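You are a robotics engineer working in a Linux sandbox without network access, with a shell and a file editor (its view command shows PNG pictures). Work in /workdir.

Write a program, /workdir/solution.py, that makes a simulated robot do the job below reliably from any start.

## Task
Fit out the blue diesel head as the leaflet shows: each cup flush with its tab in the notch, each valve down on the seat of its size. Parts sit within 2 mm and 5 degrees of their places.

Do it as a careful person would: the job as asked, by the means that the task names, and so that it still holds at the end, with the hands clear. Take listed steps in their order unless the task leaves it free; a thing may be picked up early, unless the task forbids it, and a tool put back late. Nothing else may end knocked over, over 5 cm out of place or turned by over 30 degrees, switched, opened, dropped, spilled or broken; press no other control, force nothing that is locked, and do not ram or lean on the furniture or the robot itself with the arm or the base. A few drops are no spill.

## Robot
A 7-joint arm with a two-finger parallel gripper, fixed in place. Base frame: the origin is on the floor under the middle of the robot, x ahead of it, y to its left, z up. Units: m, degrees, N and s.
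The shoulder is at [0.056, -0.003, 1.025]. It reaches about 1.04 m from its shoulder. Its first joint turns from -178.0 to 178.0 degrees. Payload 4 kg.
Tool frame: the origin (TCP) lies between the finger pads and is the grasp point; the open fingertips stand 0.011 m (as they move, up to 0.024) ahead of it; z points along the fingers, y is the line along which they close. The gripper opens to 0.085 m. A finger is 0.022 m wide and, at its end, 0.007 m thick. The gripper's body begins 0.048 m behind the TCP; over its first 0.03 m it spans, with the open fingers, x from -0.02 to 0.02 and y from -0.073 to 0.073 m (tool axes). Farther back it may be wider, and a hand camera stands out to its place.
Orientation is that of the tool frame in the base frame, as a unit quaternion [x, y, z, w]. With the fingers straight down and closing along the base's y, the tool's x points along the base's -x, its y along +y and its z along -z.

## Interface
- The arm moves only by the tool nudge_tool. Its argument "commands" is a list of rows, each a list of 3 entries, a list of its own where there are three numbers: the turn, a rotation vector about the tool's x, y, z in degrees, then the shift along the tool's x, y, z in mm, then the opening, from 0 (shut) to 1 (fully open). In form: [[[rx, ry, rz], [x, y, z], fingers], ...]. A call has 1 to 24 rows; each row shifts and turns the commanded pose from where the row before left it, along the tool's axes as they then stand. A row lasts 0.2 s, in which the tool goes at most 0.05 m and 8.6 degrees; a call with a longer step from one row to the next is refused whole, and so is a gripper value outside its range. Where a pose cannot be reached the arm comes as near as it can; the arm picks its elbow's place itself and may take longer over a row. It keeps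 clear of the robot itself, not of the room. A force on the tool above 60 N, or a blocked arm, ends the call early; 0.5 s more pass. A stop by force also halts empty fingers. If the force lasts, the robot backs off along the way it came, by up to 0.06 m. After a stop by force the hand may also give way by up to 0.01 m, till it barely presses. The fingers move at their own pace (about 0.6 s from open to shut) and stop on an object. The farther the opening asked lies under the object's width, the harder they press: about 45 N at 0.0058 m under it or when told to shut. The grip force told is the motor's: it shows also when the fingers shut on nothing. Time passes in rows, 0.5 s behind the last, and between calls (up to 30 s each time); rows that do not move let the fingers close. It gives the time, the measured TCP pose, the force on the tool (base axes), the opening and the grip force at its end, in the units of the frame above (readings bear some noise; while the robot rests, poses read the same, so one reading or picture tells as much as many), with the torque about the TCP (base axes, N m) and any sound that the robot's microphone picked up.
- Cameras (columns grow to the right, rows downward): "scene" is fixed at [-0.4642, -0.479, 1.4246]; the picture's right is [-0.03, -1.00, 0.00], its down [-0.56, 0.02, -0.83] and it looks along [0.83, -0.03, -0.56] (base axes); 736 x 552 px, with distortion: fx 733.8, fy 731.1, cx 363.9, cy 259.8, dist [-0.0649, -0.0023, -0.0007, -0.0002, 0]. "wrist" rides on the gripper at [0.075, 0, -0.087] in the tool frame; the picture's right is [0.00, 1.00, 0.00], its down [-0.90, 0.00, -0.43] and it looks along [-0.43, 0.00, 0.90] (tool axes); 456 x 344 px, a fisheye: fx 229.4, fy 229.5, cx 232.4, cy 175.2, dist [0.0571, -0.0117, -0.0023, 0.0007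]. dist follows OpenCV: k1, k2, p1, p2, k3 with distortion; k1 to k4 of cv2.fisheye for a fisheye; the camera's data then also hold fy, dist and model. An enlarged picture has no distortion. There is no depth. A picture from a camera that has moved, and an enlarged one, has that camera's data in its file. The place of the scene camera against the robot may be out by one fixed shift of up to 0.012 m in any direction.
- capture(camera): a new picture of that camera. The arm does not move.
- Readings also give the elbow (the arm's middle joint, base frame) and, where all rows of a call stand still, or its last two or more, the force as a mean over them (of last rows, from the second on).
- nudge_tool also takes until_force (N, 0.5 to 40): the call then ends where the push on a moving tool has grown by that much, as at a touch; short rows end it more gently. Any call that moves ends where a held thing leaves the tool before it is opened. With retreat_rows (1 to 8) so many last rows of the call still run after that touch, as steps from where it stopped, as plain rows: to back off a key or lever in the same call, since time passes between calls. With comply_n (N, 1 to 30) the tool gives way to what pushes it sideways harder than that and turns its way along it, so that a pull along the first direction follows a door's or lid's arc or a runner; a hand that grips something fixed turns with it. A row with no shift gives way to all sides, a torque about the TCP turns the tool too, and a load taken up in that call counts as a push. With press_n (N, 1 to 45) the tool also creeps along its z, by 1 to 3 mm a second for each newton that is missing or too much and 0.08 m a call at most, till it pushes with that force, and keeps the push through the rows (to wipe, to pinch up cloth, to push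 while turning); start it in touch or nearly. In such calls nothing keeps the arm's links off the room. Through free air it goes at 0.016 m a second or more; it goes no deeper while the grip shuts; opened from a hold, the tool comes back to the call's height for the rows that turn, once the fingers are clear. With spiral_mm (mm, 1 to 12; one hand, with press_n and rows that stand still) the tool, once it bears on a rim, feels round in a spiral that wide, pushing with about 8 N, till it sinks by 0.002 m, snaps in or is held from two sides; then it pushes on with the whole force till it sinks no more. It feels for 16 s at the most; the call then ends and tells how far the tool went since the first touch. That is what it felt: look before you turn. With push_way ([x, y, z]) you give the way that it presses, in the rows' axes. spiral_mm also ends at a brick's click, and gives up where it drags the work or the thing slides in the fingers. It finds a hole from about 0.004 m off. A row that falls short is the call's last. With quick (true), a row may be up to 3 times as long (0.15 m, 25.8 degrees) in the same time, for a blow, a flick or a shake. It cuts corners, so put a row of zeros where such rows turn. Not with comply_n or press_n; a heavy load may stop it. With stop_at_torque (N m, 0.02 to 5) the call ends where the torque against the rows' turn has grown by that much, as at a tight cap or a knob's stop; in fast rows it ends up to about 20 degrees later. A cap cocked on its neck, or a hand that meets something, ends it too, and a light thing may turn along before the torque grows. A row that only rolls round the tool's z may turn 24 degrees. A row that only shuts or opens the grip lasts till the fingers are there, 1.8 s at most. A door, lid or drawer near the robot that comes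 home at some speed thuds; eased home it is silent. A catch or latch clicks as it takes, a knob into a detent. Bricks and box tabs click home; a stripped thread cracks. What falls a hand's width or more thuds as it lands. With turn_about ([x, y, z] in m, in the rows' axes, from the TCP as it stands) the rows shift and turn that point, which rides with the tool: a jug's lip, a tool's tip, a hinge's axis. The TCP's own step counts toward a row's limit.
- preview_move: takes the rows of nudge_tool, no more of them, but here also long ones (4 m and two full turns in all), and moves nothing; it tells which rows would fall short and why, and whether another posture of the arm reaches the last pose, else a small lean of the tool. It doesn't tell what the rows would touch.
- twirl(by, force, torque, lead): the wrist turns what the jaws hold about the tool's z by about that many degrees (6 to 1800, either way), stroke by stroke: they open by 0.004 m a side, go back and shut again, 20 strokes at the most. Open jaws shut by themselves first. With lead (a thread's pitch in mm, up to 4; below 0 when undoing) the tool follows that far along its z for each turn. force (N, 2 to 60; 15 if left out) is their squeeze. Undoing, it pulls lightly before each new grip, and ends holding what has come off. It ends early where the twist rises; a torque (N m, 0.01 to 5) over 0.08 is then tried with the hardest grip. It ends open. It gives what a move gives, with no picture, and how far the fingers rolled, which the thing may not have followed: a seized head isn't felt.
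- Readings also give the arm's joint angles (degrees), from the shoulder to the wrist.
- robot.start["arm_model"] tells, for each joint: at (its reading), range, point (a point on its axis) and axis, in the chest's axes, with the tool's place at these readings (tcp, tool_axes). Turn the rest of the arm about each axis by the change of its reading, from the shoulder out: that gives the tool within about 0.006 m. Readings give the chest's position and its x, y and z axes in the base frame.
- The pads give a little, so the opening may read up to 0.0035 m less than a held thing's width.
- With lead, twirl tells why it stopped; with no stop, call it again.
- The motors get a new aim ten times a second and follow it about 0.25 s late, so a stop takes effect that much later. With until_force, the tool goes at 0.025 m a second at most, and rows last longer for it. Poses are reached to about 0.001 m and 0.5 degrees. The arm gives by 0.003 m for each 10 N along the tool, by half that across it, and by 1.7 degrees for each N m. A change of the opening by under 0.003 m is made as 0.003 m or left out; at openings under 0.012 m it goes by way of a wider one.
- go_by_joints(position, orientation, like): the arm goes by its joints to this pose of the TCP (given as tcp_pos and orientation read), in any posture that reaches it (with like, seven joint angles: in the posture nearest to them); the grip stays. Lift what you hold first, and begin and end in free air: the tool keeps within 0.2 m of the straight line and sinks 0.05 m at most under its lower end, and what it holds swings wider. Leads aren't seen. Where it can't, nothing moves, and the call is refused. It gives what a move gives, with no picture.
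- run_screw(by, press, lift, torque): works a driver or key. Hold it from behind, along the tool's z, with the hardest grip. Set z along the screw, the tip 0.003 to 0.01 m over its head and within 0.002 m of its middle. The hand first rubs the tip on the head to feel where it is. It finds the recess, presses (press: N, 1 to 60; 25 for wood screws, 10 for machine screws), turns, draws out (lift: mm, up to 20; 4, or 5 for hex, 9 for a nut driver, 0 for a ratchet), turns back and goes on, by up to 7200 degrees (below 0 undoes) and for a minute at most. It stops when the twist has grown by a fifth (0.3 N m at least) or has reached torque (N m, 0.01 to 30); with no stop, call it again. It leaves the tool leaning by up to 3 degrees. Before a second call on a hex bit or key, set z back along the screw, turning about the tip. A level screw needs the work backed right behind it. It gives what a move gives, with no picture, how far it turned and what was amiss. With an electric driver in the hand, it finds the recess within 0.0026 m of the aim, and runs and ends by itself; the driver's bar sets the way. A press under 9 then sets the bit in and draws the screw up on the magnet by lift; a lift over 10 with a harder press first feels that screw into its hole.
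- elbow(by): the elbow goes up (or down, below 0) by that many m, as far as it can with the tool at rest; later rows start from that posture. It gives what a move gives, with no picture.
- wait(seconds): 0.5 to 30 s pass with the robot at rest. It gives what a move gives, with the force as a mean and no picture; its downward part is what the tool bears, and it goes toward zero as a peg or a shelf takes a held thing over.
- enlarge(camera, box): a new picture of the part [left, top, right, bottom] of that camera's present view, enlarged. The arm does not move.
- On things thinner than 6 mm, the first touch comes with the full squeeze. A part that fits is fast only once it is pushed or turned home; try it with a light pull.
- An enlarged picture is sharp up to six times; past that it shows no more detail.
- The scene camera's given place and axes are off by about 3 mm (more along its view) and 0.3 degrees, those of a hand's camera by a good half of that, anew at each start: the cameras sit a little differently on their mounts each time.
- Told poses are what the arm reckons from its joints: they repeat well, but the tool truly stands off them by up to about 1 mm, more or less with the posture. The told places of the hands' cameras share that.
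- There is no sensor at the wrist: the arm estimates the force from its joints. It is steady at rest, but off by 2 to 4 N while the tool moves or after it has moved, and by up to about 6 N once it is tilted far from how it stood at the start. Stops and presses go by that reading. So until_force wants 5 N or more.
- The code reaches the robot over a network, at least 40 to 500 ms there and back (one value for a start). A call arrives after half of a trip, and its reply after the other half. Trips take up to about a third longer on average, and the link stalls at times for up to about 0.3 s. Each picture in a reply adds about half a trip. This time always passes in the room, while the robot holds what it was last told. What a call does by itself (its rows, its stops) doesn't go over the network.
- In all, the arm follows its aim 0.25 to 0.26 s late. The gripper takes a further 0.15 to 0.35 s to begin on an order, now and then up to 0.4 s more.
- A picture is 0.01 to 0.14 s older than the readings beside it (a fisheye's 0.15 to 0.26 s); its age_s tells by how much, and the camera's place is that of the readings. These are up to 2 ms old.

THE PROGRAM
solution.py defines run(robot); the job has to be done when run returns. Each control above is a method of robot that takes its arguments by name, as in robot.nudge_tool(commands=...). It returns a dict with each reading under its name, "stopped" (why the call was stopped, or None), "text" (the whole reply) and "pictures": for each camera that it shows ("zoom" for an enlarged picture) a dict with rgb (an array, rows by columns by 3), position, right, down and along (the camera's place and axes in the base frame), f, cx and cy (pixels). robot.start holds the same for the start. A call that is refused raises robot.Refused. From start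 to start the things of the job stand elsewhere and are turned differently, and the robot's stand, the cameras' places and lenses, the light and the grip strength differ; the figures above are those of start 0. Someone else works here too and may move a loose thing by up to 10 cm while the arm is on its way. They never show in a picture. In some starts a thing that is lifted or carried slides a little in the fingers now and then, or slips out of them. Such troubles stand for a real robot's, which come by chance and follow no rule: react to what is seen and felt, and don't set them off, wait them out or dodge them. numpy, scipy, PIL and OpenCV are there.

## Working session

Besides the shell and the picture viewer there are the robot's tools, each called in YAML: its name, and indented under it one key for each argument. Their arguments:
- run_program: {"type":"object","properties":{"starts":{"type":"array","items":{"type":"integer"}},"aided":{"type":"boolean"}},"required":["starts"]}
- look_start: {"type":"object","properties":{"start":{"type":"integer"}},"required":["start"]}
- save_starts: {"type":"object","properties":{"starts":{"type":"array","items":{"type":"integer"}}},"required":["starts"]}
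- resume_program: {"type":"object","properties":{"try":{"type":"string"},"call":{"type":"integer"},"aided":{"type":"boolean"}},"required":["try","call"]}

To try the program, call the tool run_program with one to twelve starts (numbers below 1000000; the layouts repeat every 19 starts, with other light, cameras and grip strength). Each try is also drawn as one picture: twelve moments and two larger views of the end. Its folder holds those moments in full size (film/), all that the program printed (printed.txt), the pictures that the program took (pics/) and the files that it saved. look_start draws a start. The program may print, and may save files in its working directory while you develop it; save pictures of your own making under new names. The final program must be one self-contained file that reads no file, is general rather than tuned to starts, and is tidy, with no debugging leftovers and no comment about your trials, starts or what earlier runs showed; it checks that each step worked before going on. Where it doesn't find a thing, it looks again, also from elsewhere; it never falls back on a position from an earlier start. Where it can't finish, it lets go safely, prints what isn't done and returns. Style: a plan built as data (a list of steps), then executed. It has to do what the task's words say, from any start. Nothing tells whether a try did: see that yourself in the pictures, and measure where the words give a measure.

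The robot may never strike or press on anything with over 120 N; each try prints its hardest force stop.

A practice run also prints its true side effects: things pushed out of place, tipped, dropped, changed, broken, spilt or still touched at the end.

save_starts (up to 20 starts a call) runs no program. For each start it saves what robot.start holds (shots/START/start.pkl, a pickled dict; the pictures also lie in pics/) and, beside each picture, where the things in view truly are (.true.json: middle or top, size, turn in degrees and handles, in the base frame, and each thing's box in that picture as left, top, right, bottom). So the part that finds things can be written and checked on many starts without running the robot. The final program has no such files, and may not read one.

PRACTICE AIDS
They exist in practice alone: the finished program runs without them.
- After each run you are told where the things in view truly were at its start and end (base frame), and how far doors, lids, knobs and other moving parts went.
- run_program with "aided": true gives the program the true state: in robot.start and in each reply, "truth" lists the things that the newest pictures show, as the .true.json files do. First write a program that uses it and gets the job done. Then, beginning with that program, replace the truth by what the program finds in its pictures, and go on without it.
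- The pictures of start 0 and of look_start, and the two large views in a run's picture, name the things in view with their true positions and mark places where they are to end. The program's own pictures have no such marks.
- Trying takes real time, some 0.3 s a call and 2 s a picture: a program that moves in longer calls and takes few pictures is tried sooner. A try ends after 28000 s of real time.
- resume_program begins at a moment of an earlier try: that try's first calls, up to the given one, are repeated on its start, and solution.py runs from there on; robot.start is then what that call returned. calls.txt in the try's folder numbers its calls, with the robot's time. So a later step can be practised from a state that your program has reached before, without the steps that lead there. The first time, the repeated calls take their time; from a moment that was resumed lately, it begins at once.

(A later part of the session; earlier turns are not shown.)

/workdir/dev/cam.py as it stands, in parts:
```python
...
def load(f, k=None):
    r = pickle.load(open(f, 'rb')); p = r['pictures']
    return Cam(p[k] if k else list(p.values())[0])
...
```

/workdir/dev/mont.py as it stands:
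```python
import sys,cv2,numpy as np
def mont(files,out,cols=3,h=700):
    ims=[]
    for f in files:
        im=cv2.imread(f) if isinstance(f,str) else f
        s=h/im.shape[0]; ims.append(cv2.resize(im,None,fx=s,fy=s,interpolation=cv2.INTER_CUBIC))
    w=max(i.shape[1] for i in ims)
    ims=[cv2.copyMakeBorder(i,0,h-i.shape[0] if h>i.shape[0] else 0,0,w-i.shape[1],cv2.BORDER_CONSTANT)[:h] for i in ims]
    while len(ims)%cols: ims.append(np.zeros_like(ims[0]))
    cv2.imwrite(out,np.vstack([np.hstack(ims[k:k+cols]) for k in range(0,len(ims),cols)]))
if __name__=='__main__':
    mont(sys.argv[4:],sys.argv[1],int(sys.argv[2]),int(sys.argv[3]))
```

View /workdir/pics/a.jpg

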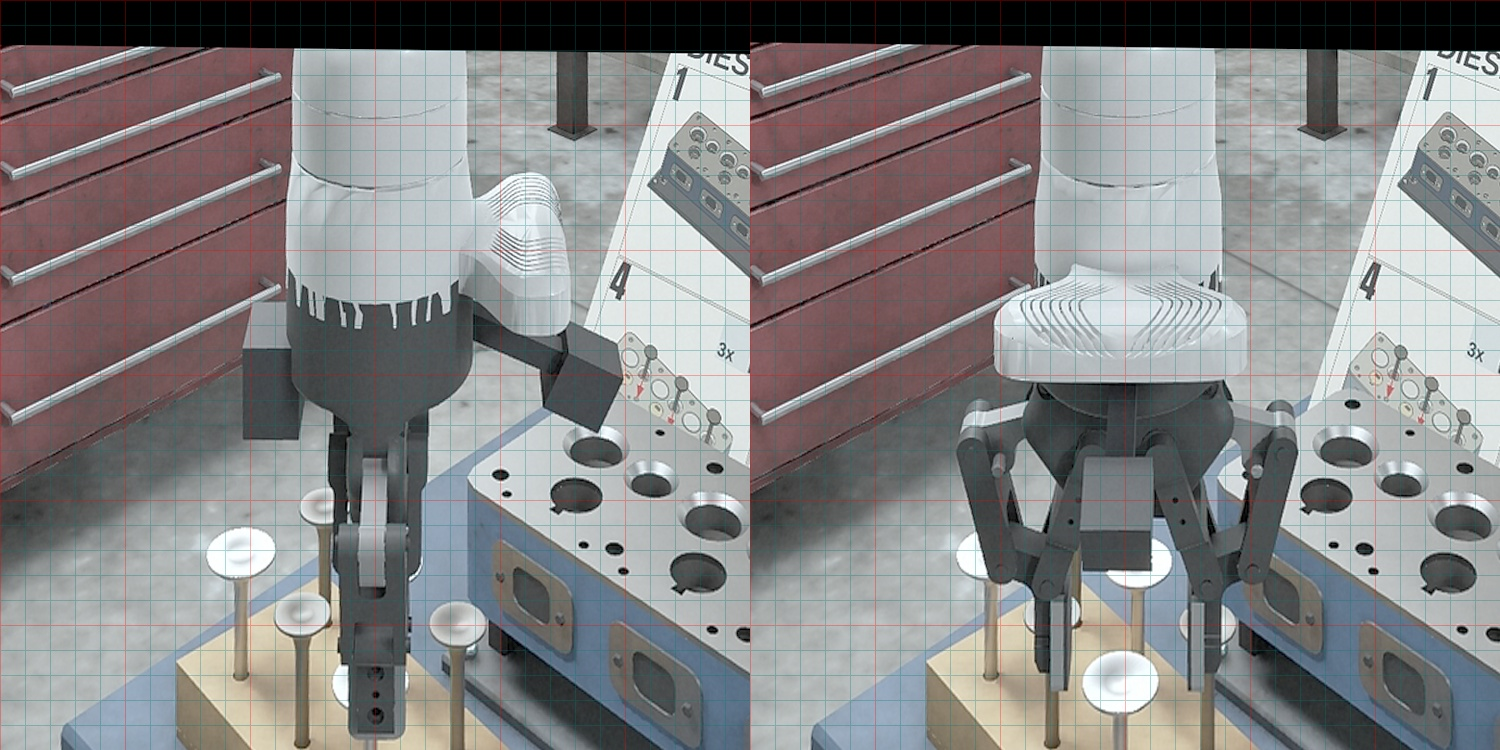

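View /workdir/pics/b.jpg

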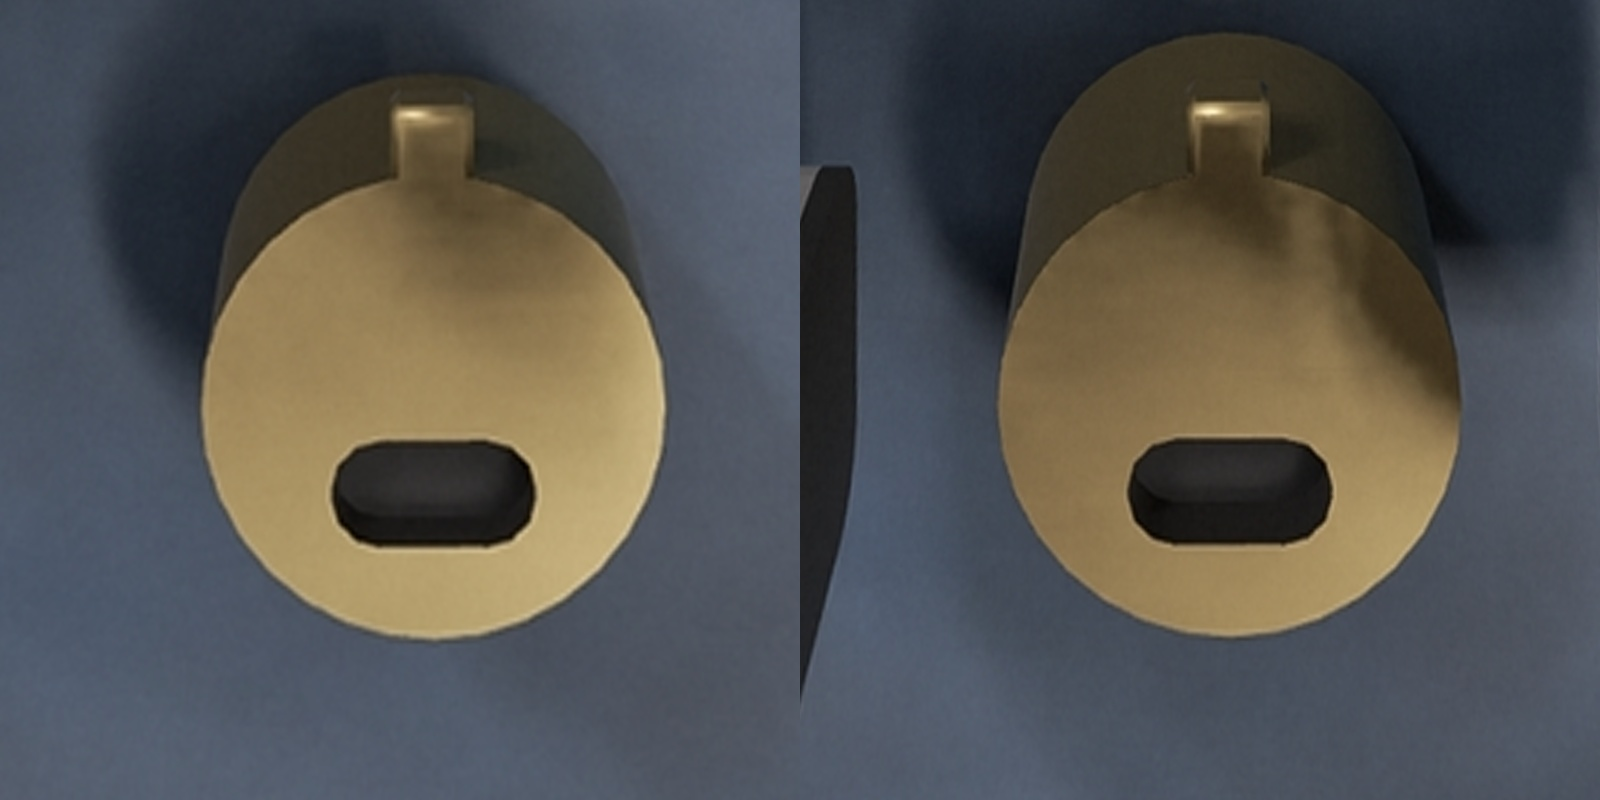

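```bash
mkdir -p /workdir/src; cd /workdir; cat > src/a_model.py <<'EOF'
"""Fit three precombustion cups and six valves into the diesel head.

The head is found in the pictures and the hand camera is calibrated on it.
Each part is then found, gripped, measured in the fingers against the head,
set in, pressed home and checked. Lengths are in metres, angles in degrees.
"""
from dataclasses import dataclass

import cv2
import numpy as np
from scipy import ndimage
from scipy.optimize import least_squares
from scipy.spatial.transform import Rotation

MM = 0.001
UP = np.array([0.0, 0.0, 1.0])

# The head, in its own frame: origin in the middle of the deck, y toward the notches.
DECK_HALF = (135 * MM, 60 * MM)
DECK_OVER_BENCH = 115 * MM
BENCH_HEIGHT = 0.74
CYLINDERS = (-80 * MM, 0.0, 80 * MM)
POCKET_Y, POCKET_RADIUS = 27 * MM, 14.25 * MM
SEAT_Y, GUIDE_DEPTH = -12 * MM, 18 * MM
DRILLINGS = (
    [(x * MM, y * MM, 5 * MM) for x in (-120, -40, 40, 120) for y in (-44, 44)]
    + [(c + x * MM, 53 * MM, 2.9 * MM) for c in CYLINDERS for x in (-27, 27)]
    + [(c, -47 * MM, 2.9 * MM) for c in CYLINDERS])


@dataclass(frozen=True)
class Kind:
    """A kind of part. Its frame lies in the middle of its top face, z up, a cup's tab along x."""
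    name: str
    radius: float
    length: float
    stands: float    # height of its top over the bench while it waits
    place: tuple     # where it belongs, from the middle line of its cylinder


CUP = Kind("cup", 14 * MM, 18 * MM, 18 * MM, (0.0, POCKET_Y))
LARGE = Kind("large valve", 18 * MM, 98 * MM, 104 * MM, (18.5 * MM, SEAT_Y))
SMALL = Kind("small valve", 14 * MM, 98 * MM, 104 * MM, (-20.5 * MM, SEAT_Y))
STEM_RADIUS = 3.5 * MM
TAB_HALF, TAB_END = 2.4 * MM, 18.4 * MM
SLOT_X, SLOT_RADIUS, SLOT_HALF = -5.2 * MM, 3.25 * MM, 2.95 * MM


# ---------------------------------------------------------------- poses

def pose(position=(0, 0, 0), axes=None):
    out = np.eye(4)
    out[:3, 3] = position
    if axes is not None:
        out[:3, :3] = axes
    return out


def turn(axis, degrees):
    return pose(axes=Rotation.from_euler(axis, degrees, degrees=True).as_matrix())


def level(position, yaw):
    return pose(position) @ turn("z", yaw)


def twist(six):
    """The pose for a shift (m) and a rotation vector (rad)."""
    return pose(six[:3], Rotation.from_rotvec(six[3:]).as_matrix())


def untwist(frame):
    return np.r_[frame[:3, 3], Rotation.from_matrix(frame[:3, :3]).as_rotvec()]


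def inverse(frame):
    return pose(-frame[:3, :3].T @ frame[:3, 3], frame[:3, :3].T)


def carry(frame, points):
    return np.asarray(points, float) @ frame[:3, :3].T + frame[:3, 3]


def lifted(frame, height):
    return pose(UP * height) @ frame


def bearing(vector):
    return np.degrees(np.arctan2(vector[1], vector[0]))


def heading(degrees):
    return np.array([np.cos(np.radians(degrees)), np.sin(np.radians(degrees)), 0.0])


def wrap(degrees):
    return (degrees + 180) % 360 - 180


def tilt_of(frame):
    return np.degrees(np.arccos(np.clip(frame[2, 2], -1, 1)))


def unit(vectors):
    return vectors / (np.linalg.norm(vectors, axis=-1, keepdims=True) + 1e-12)


def corners(low, high):
    return np.array([(x, y, z) for x in (low[0], high[0]) for y in (low[1], high[1])
                     for z in (low[2], high[2])], float)

EOF
cat > src/b_view.py <<'EOF'

# ---------------------------------------------------------------- pictures

class View:
    """A picture with its camera. `mount` corrects the camera's told pose."""

    def __init__(self, picture, mount=np.eye(4)):
        self.rgb = np.asarray(picture["rgb"], np.float32)
        u, _, vt = np.linalg.svd(np.array([picture[k] for k in ("right", "down", "along")], float).T)
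        self.told = pose(picture["position"], u @ vt)
        self.pose = self.told @ mount
        self.focal = np.array([picture["f"], picture.get("fy", picture["f"])], float)
        self.centre = np.array([picture["cx"], picture["cy"]], float)
        self.lens = picture.get("model")
        self.dist = np.array(picture.get("dist", []), float)
        self.free = np.ones(self.rgb.shape[:2], np.uint8)
        if self.lens == "fisheye":
            lit = cv2.blur(self.rgb.max(axis=2), (5, 5)) > 4
            self.free = cv2.erode(lit.astype(np.uint8), np.ones((5, 5)))

    @property
    def eye(self):
        return self.pose[:3, 3]

    def project(self, points):
        local = (np.asarray(points, float) - self.eye) @ self.pose[:3, :3]
        if self.lens == "fisheye":
            off = np.hypot(local[..., 0], local[..., 1]) + 1e-12
            angle = np.minimum(np.arctan2(off, local[..., 2]), 1.5)
            bent = angle * np.polyval(np.r_[self.dist[3::-1], 1], angle ** 2)
            flat = local[..., :2] * (bent / off)[..., None]
        else:
            flat = local[..., :2] / np.maximum(local[..., 2:], 1e-3)
            if self.dist.any():
                k1, k2, p1, p2, k3 = self.dist
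                x, y = flat[..., 0], flat[..., 1]
                r2 = np.minimum(x * x + y * y, 1.0)
                gain = 1 + k1 * r2 + k2 * r2 ** 2 + k3 * r2 ** 3
                flat = np.stack([x * gain + 2 * p1 * x * y + p2 * (r2 + 2 * x * x),
                                 y * gain + p1 * (r2 + 2 * y * y) + 2 * p2 * x * y], -1)
        return flat * self.focal + self.centre

    def sample(self, image, pixels, how=cv2.INTER_LINEAR):
        """The image's values at a two-dimensional array of pixel places."""
        pixels = np.clip(pixels, -1e4, 1e4).astype(np.float32)
        return cv2.remap(image, pixels[..., 0], pixels[..., 1], how)

    def sees(self, points):
        return self.sample(self.free, self.project(points)[None], cv2.INTER_NEAREST)[0] > 0

    def hide(self, points):
        """Leave out what lies behind the hull of these points."""
        hull = cv2.convexHull(np.clip(self.project(points), -1e4, 1e4).astype(np.int32))
        cv2.fillConvexPoly(self.free, hull, 0)

    def pixel_size(self, point):
        return np.linalg.norm(point - self.eye) / self.focal[0]


class Chart:
    """A picture laid onto a level plane: a map of all that lies at one height."""

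    def __init__(self, view, middle, half, cell):
        count = int(half / cell)
        steps = np.arange(-count, count + 1) * cell
        x, y = np.meshgrid(steps, steps)
        self.points = np.stack([x, y, 0 * x], -1) + middle
        pixels = view.project(self.points)
        shrink = cell / view.pixel_size(middle)
        rgb = cv2.GaussianBlur(view.rgb, (0, 0), 0.4 * shrink) if shrink > 1.5 else view.rgb
        self.rgb = view.sample(rgb, pixels)
        self.seen = view.sample(view.free, pixels, cv2.INTER_NEAREST).astype(np.float32)
        self.cell = cell

    def grid(self, half):
        count = int(half / self.cell)
        return np.meshgrid(*[np.arange(-count, count + 1) * self.cell] * 2)

    def match(self, image, pattern, half, yaws, noise, least_seen=0.6):
        """Normalised correlation with a turned pattern: the best score and yaw for each cell."""
        x, y = self.grid(half)
        image = image * self.seen
        best, best_yaw = np.full(image.shape, -1.0), np.zeros(image.shape)

        def spread(layer, kernel):
            return cv2.filter2D(layer, -1, kernel.astype(np.float32), borderType=cv2.BORDER_CONSTANT)

        for yaw in yaws:
            c, s, _ = heading(yaw)
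            value, weight = pattern(c * x + s * y, c * y - s * x)
            value = cv2.GaussianBlur(value.astype(np.float32), (0, 0), 0.7)
            weight = weight / weight.sum()
            share = np.maximum(spread(self.seen, weight), 1e-3)
            mean, own = spread(image, weight) / share, spread(self.seen, weight * value) / share
            spreads = np.maximum(spread(image * image, weight) / share - mean ** 2, 0) + noise ** 2
            own_spread = np.maximum(spread(self.seen, weight * value ** 2) / share - own ** 2, 1e-3)
            score = (spread(image, weight * value) / share - mean * own) / np.sqrt(spreads * own_spread)
            score = np.where(share > least_seen, score * np.sqrt(share), -1)
            best_yaw[score > best] = yaw
            best = np.maximum(best, score)
        return best, best_yaw

    def peaks(self, score, least, apart):
        """Cells where the score peaks, the best first."""
        top = ndimage.maximum_filter(score, 2 * int(apart / self.cell) + 1)
        cells = zip(*np.nonzero((score == top) & (score > least)))
        return sorted(cells, key=lambda cell: -score[cell])


def brightness(rgb):
    return np.log(rgb.mean(axis=-1) + 12)


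def warmth(rgb):
    return (rgb[..., 0] + rgb[..., 1] - 2 * rgb[..., 2]) / (rgb.sum(axis=-1) + 30)


# ---------------------------------------------------------------- fitting outlines to edges
# An outline is an array of rows: point (3), direction along the edge (3), and a sign that is
# 1 where the picture must be brighter to the right of that direction, seen from above,
# -1 where it must be darker and 0 where it may be either.

def arc(x, y, z, radius, count, sign=0, start=0, end=360):
    angle = np.radians(start + (np.arange(count) + 0.5) / count * (end - start))
    c, s, one = np.cos(angle), np.sin(angle), np.ones(count)
    return np.stack([x + radius * c, y + radius * s, z * one, -s, c, 0 * one, sign * one], 1)


def line(start, end, count, sign=0):
    start, end = np.array(start, float), np.array(end, float)
    points = start + ((np.arange(count) + 0.5) / count)[:, None] * (end - start)
    return np.c_[points, np.tile(np.r_[unit(end - start), sign], (count, 1))]


def find_edges(view, layers, frame, outline, reach):
    """For each point of the outline: its pixel, its normal and the way to the best edge along it."""
    pixels = view.project(carry(frame, outline[:, :3]))
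    along = unit(view.project(carry(frame, outline[:, :3] + 1e-4 * outline[:, 3:6])) - pixels)
    normal = np.stack([-along[:, 1], along[:, 0]], 1)
    steps = np.arange(-reach - 1, reach + 1.01, 0.5)
    across = pixels[:, None] + steps[None, :, None] * normal[:, None]
    profile = sum(view.sample(layers, across + side * along[:, None]) for side in (-1.2, 0, 1.2)) / 3
    slope = profile[:, 2:] - profile[:, :-2]
    strength = np.linalg.norm(slope, axis=2)
    strength[slope[..., 0] * outline[:, 6:] < 0] = 0
    steps = steps[1:-1]
    rows = np.arange(len(outline))
    best = np.argmax((strength * np.exp(-0.5 * (steps / reach) ** 2))[:, 1:-1], axis=1) + 1
    before, top, after = (strength[rows, best + k] for k in (-1, 0, 1))
    shift = np.clip(0.5 * (before - after) / np.minimum(before - 2 * top + after, -1e-6), -1, 1)
    seen = view.sample(view.free, across, cv2.INTER_NEAREST).all(axis=1)
    return pixels, normal, steps[best] + 0.5 * shift, top, seen


def fit_outline(view, outline_at, frame, doubt, reach):
    """Move a frame till its outline lies on the picture's edges.

    `doubt` holds how far the frame may be off along and about its own axes (mm, degrees), `reach`
    how far the outline may be off (m). Gives the frame and the share of the outline that fits.
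    """
    root = np.sqrt(view.rgb + 4)
    layers = np.dstack([root.mean(axis=2), 0.7 * (root[..., 0] - root[..., 2]),
                        0.5 * (root[..., 1] - root[..., 0])])
    layers = cv2.GaussianBlur(layers, (0, 0), 0.7)
    scale = np.array(doubt, float) * np.r_[[MM] * 3, [np.radians(1)] * 3] + 1e-9
    start, state = frame, np.zeros(6)
    reach = float(np.clip(reach / view.pixel_size(frame[:3, 3]), 2, 24))
    for reach in np.r_[np.geomspace(reach, 2, 6), 2, 2]:
        outline = outline_at(frame)
        pixels, normal, offset, strength, seen = find_edges(view, layers, frame, outline, reach)
        if seen.sum() < 20:
            return frame, 0.0
        trust = seen * np.clip(strength / 0.3, 0, 1) ** 2

        def misses(at):
            moved = view.project(carry(start @ twist(at * scale), outline[:, :3]))
            return np.sum((moved - pixels) * normal, axis=1) - offset

        miss = misses(state)
        slopes = np.stack([(misses(state + 1e-3 * e) - miss) * 1e3 for e in np.eye(6)], 1)
        step = np.zeros(6)
        for width in np.geomspace(reach, max(0.2 * reach, 0.4), 6):
            weight = trust / (1 + ((miss + slopes @ step) / width) ** 2) ** 2 / max(0.25 * reach, 0.6) ** 2
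            step = -np.linalg.solve(slopes.T @ (slopes * weight[:, None]) + np.eye(6),
                                    slopes.T @ (miss * weight) + state)
        state = state + step
        frame = start @ twist(state * scale)
    fits = seen & (np.abs(misses(state)) < 0.9) & (strength > 0.15)
    return frame, fits.sum() / max(seen.sum(), 0.25 * len(outline))

EOF
cat > src/c_head.py <<'EOF'

# ---------------------------------------------------------------- the head

def deck_pattern(x, y):
    holes = DRILLINGS + [(c, POCKET_Y, POCKET_RADIUS) for c in CYLINDERS] + [
        (c + kind.place[0], SEAT_Y, kind.radius - 4 * MM) for c in CYLINDERS for kind in (LARGE, SMALL)]
    solid = np.ones(x.shape)
    for hole_x, hole_y, radius in holes:
        solid[np.hypot(x - hole_x, y - hole_y) < radius] = 0
    return solid, 1.0 * ((np.abs(x) < DECK_HALF[0] - 5 * MM) & (np.abs(y) < DECK_HALF[1] - 2 * MM))


def deck_outline(_frame):
    x, y = DECK_HALF
    parts = [arc(hole_x, hole_y, 0, radius * 0.98, 12 + int(radius / MM) * 2, 1)
             for hole_x, hole_y, radius in DRILLINGS]
    parts += [line((-0.9 * x, s * y, 0), (0.9 * x, s * y, 0), 30) for s in (-1, 1)]
    parts += [line((s * x, -0.75 * y, 0), (s * x, 0.75 * y, 0), 12) for s in (-1, 1)]
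    return np.vstack(parts)


def spot_head(view, middle, half, yaws):
    """The head's rough pose from the pattern of its holes, and the score of that match."""
    chart = Chart(view, middle, half, 2.5 * MM if half > 0.3 else 1.5 * MM)
    score, yaw = chart.match(brightness(chart.rgb), deck_pattern, 0.15, yaws, 0.08)
    cell = np.unravel_index(np.argmax(score), score.shape)
    return level(chart.points[cell], yaw[cell]), score[cell]

EOF
cat > dev/lib.py <<'EOF'
import glob, pickle, json, sys, time
sys.path.insert(0,'/workdir/dev')
from mont import mont
_src=''.join(open(f).read() for f in sorted(glob.glob('/workdir/src/[a-y]_*.py')))
exec(compile(_src,'src','exec'),globals())
np.set_printoptions(precision=4,suppress=True,linewidth=160)
def draw(view,items,k=2):
    im=cv2.resize(np.clip(255*(view.rgb/255)**0.8,0,255).astype(np.uint8),None,fx=k,fy=k,interpolation=cv2.INTER_CUBIC)
    m=cv2.resize(view.free,None,fx=k,fy=k,interpolation=cv2.INTER_NEAREST)
    cs,_=cv2.findContours(1-m,cv2.RETR_LIST,cv2.CHAIN_APPROX_SIMPLE); cv2.drawContours(im,cs,-1,(0,255,255),1)
    for pts,col in items:
        for u,v in (view.project(pts)+0.5)*k-0.5:
            if abs(u)<1e4 and abs(v)<1e4: cv2.circle(im,(int(u*16),int(v*16)),16,col,-1,cv2.LINE_AA,4)
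    return im[:,:,::-1].copy()
def desc(T): return '%s yaw %.2f tilt %.2f'%(np.round(T[:3,3]*1000,2),bearing(T[:3,0]),tilt_of(T))
EOF
cat > dev/t4.py <<'EOF'
from lib import *
for i in range(19):
    s=pickle.load(open(f'/workdir/shots/{i}/start.pkl','rb'))
    v=View(s['pictures']['scene']); t=time.time()
    d=v.pose[:3,2]; mid=v.eye+d*(0.855-v.eye[2])/d[2]
    H,sc=spot_head(v,mid,0.6,np.arange(0,360,4)); t=time.time()-t
    H2,q=fit_outline(v,deck_outline,H,(5,5,3,.3,.3,3),0.006)
    far=carry(H2,[-0.1005,-0.012,0]); near=carry(H2,[0.0985,-0.012,0]);pk=carry(H2,[-0.08,0.027,0])
    print(i,'%.2f %.1fs'%(sc,t),desc(H2),'q %.2f'%q,'far seat r %.3f pocket r %.3f near rel %.0f'%(np.hypot(far[0]-.06,far[1]),np.hypot(pk[0]-.06,pk[1]),wrap(bearing(H2[:3,1])-bearing(near-[.06,0,0]))))
EOF
cd dev; python3 t4.py
```

```text
0 0.81 3.8s [ 325.26 -622.91  855.23] yaw 44.92 tilt 0.19 q 0.83 far seat r 0.731 pocket r 0.687 near rel -167
1 0.70 3.7s [ 326.04 -615.6   853.14] yaw 44.96 tilt 0.19 q 0.75 far seat r 0.724 pocket r 0.680 near rel -167
2 0.82 3.6s [ 324.05 -619.77  853.85] yaw 45.27 tilt 0.03 q 0.71 far seat r 0.728 pocket r 0.684 near rel -166
3 0.84 3.5s [ 324.6  -617.01  856.27] yaw 45.06 tilt 0.33 q 0.79 far seat r 0.725 pocket r 0.681 near rel -167
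4 0.82 3.6s [ 323.94 -620.24  857.22] yaw 45.08 tilt 0.07 q 0.83 far seat r 0.728 pocket r 0.684 near rel -166
5 0.70 3.7s [ 327.56 -611.76  851.92] yaw 44.90 tilt 0.30 q 0.81 far seat r 0.721 pocket r 0.677 near rel -167
6 0.83 3.6s [ 336.06 -618.51  858.95] yaw 45.21 tilt 0.22 q 0.70 far seat r 0.730 pocket r 0.686 near rel -167
7 0.72 3.6s [ 325.82 -613.35  857.74] yaw 45.16 tilt 0.22 q 0.67 far seat r 0.722 pocket r 0.678 near rel -167
8 0.84 3.5s [ 332.48 -620.76  857.4 ] yaw 45.37 tilt 0.38 q 0.87 far seat r 0.732 pocket r 0.688 near rel -167
9 0.70 3.5s [ 316.05 -623.2   857.09] yaw 44.79 tilt 0.25 q 0.83 far seat r 0.729 pocket r 0.685 near rel -166
10 0.82 3.6s [ 327.85 -625.2   852.42] yaw 45.07 tilt 0.26 q 0.66 far seat r 0.734 pocket r 0.690 near rel -166
11 0.67 3.7s [ 315.55 -625.99  853.91] yaw 45.04 tilt 0.10 q 0.80 far seat r 0.732 pocket r 0.687 near rel -166
12 0.83 3.7s [ 319.61 -618.29  853.49] yaw 45.06 tilt 0.24 q 0.64 far seat r 0.725 pocket r 0.681 near rel -166
13 0.74 3.6s [ 332.22 -612.02  857.04] yaw 45.03 tilt 0.05 q 0.86 far seat r 0.723 pocket r 0.679 near rel -167
14 0.74 3.5s [ 322.26 -620.81  854.33] yaw 45.01 tilt 0.09 q 0.69 far seat r 0.728 pocket r 0.684 near rel -166
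15 0.77 3.7s [ 323.87 -622.74  855.12] yaw 44.88 tilt 0.12 q 0.73 far seat r 0.730 pocket r 0.686 near rel -166
16 0.83 3.6s [ 332.21 -626.34  855.02] yaw 45.15 tilt 0.18 q 0.66 far seat r 0.737 pocket r 0.693 near rel -167
17 0.85 3.7s [ 318.77 -629.95  854.7 ] yaw 44.85 tilt 0.24 q 0.87 far seat r 0.736 pocket r 0.692 near rel -166
18 0.74 3.7s [ 338.61 -621.34  856.45] yaw 45.08 tilt 0.11 q 0.82 far seat r 0.734 pocket r 0.689 near rel -167
```

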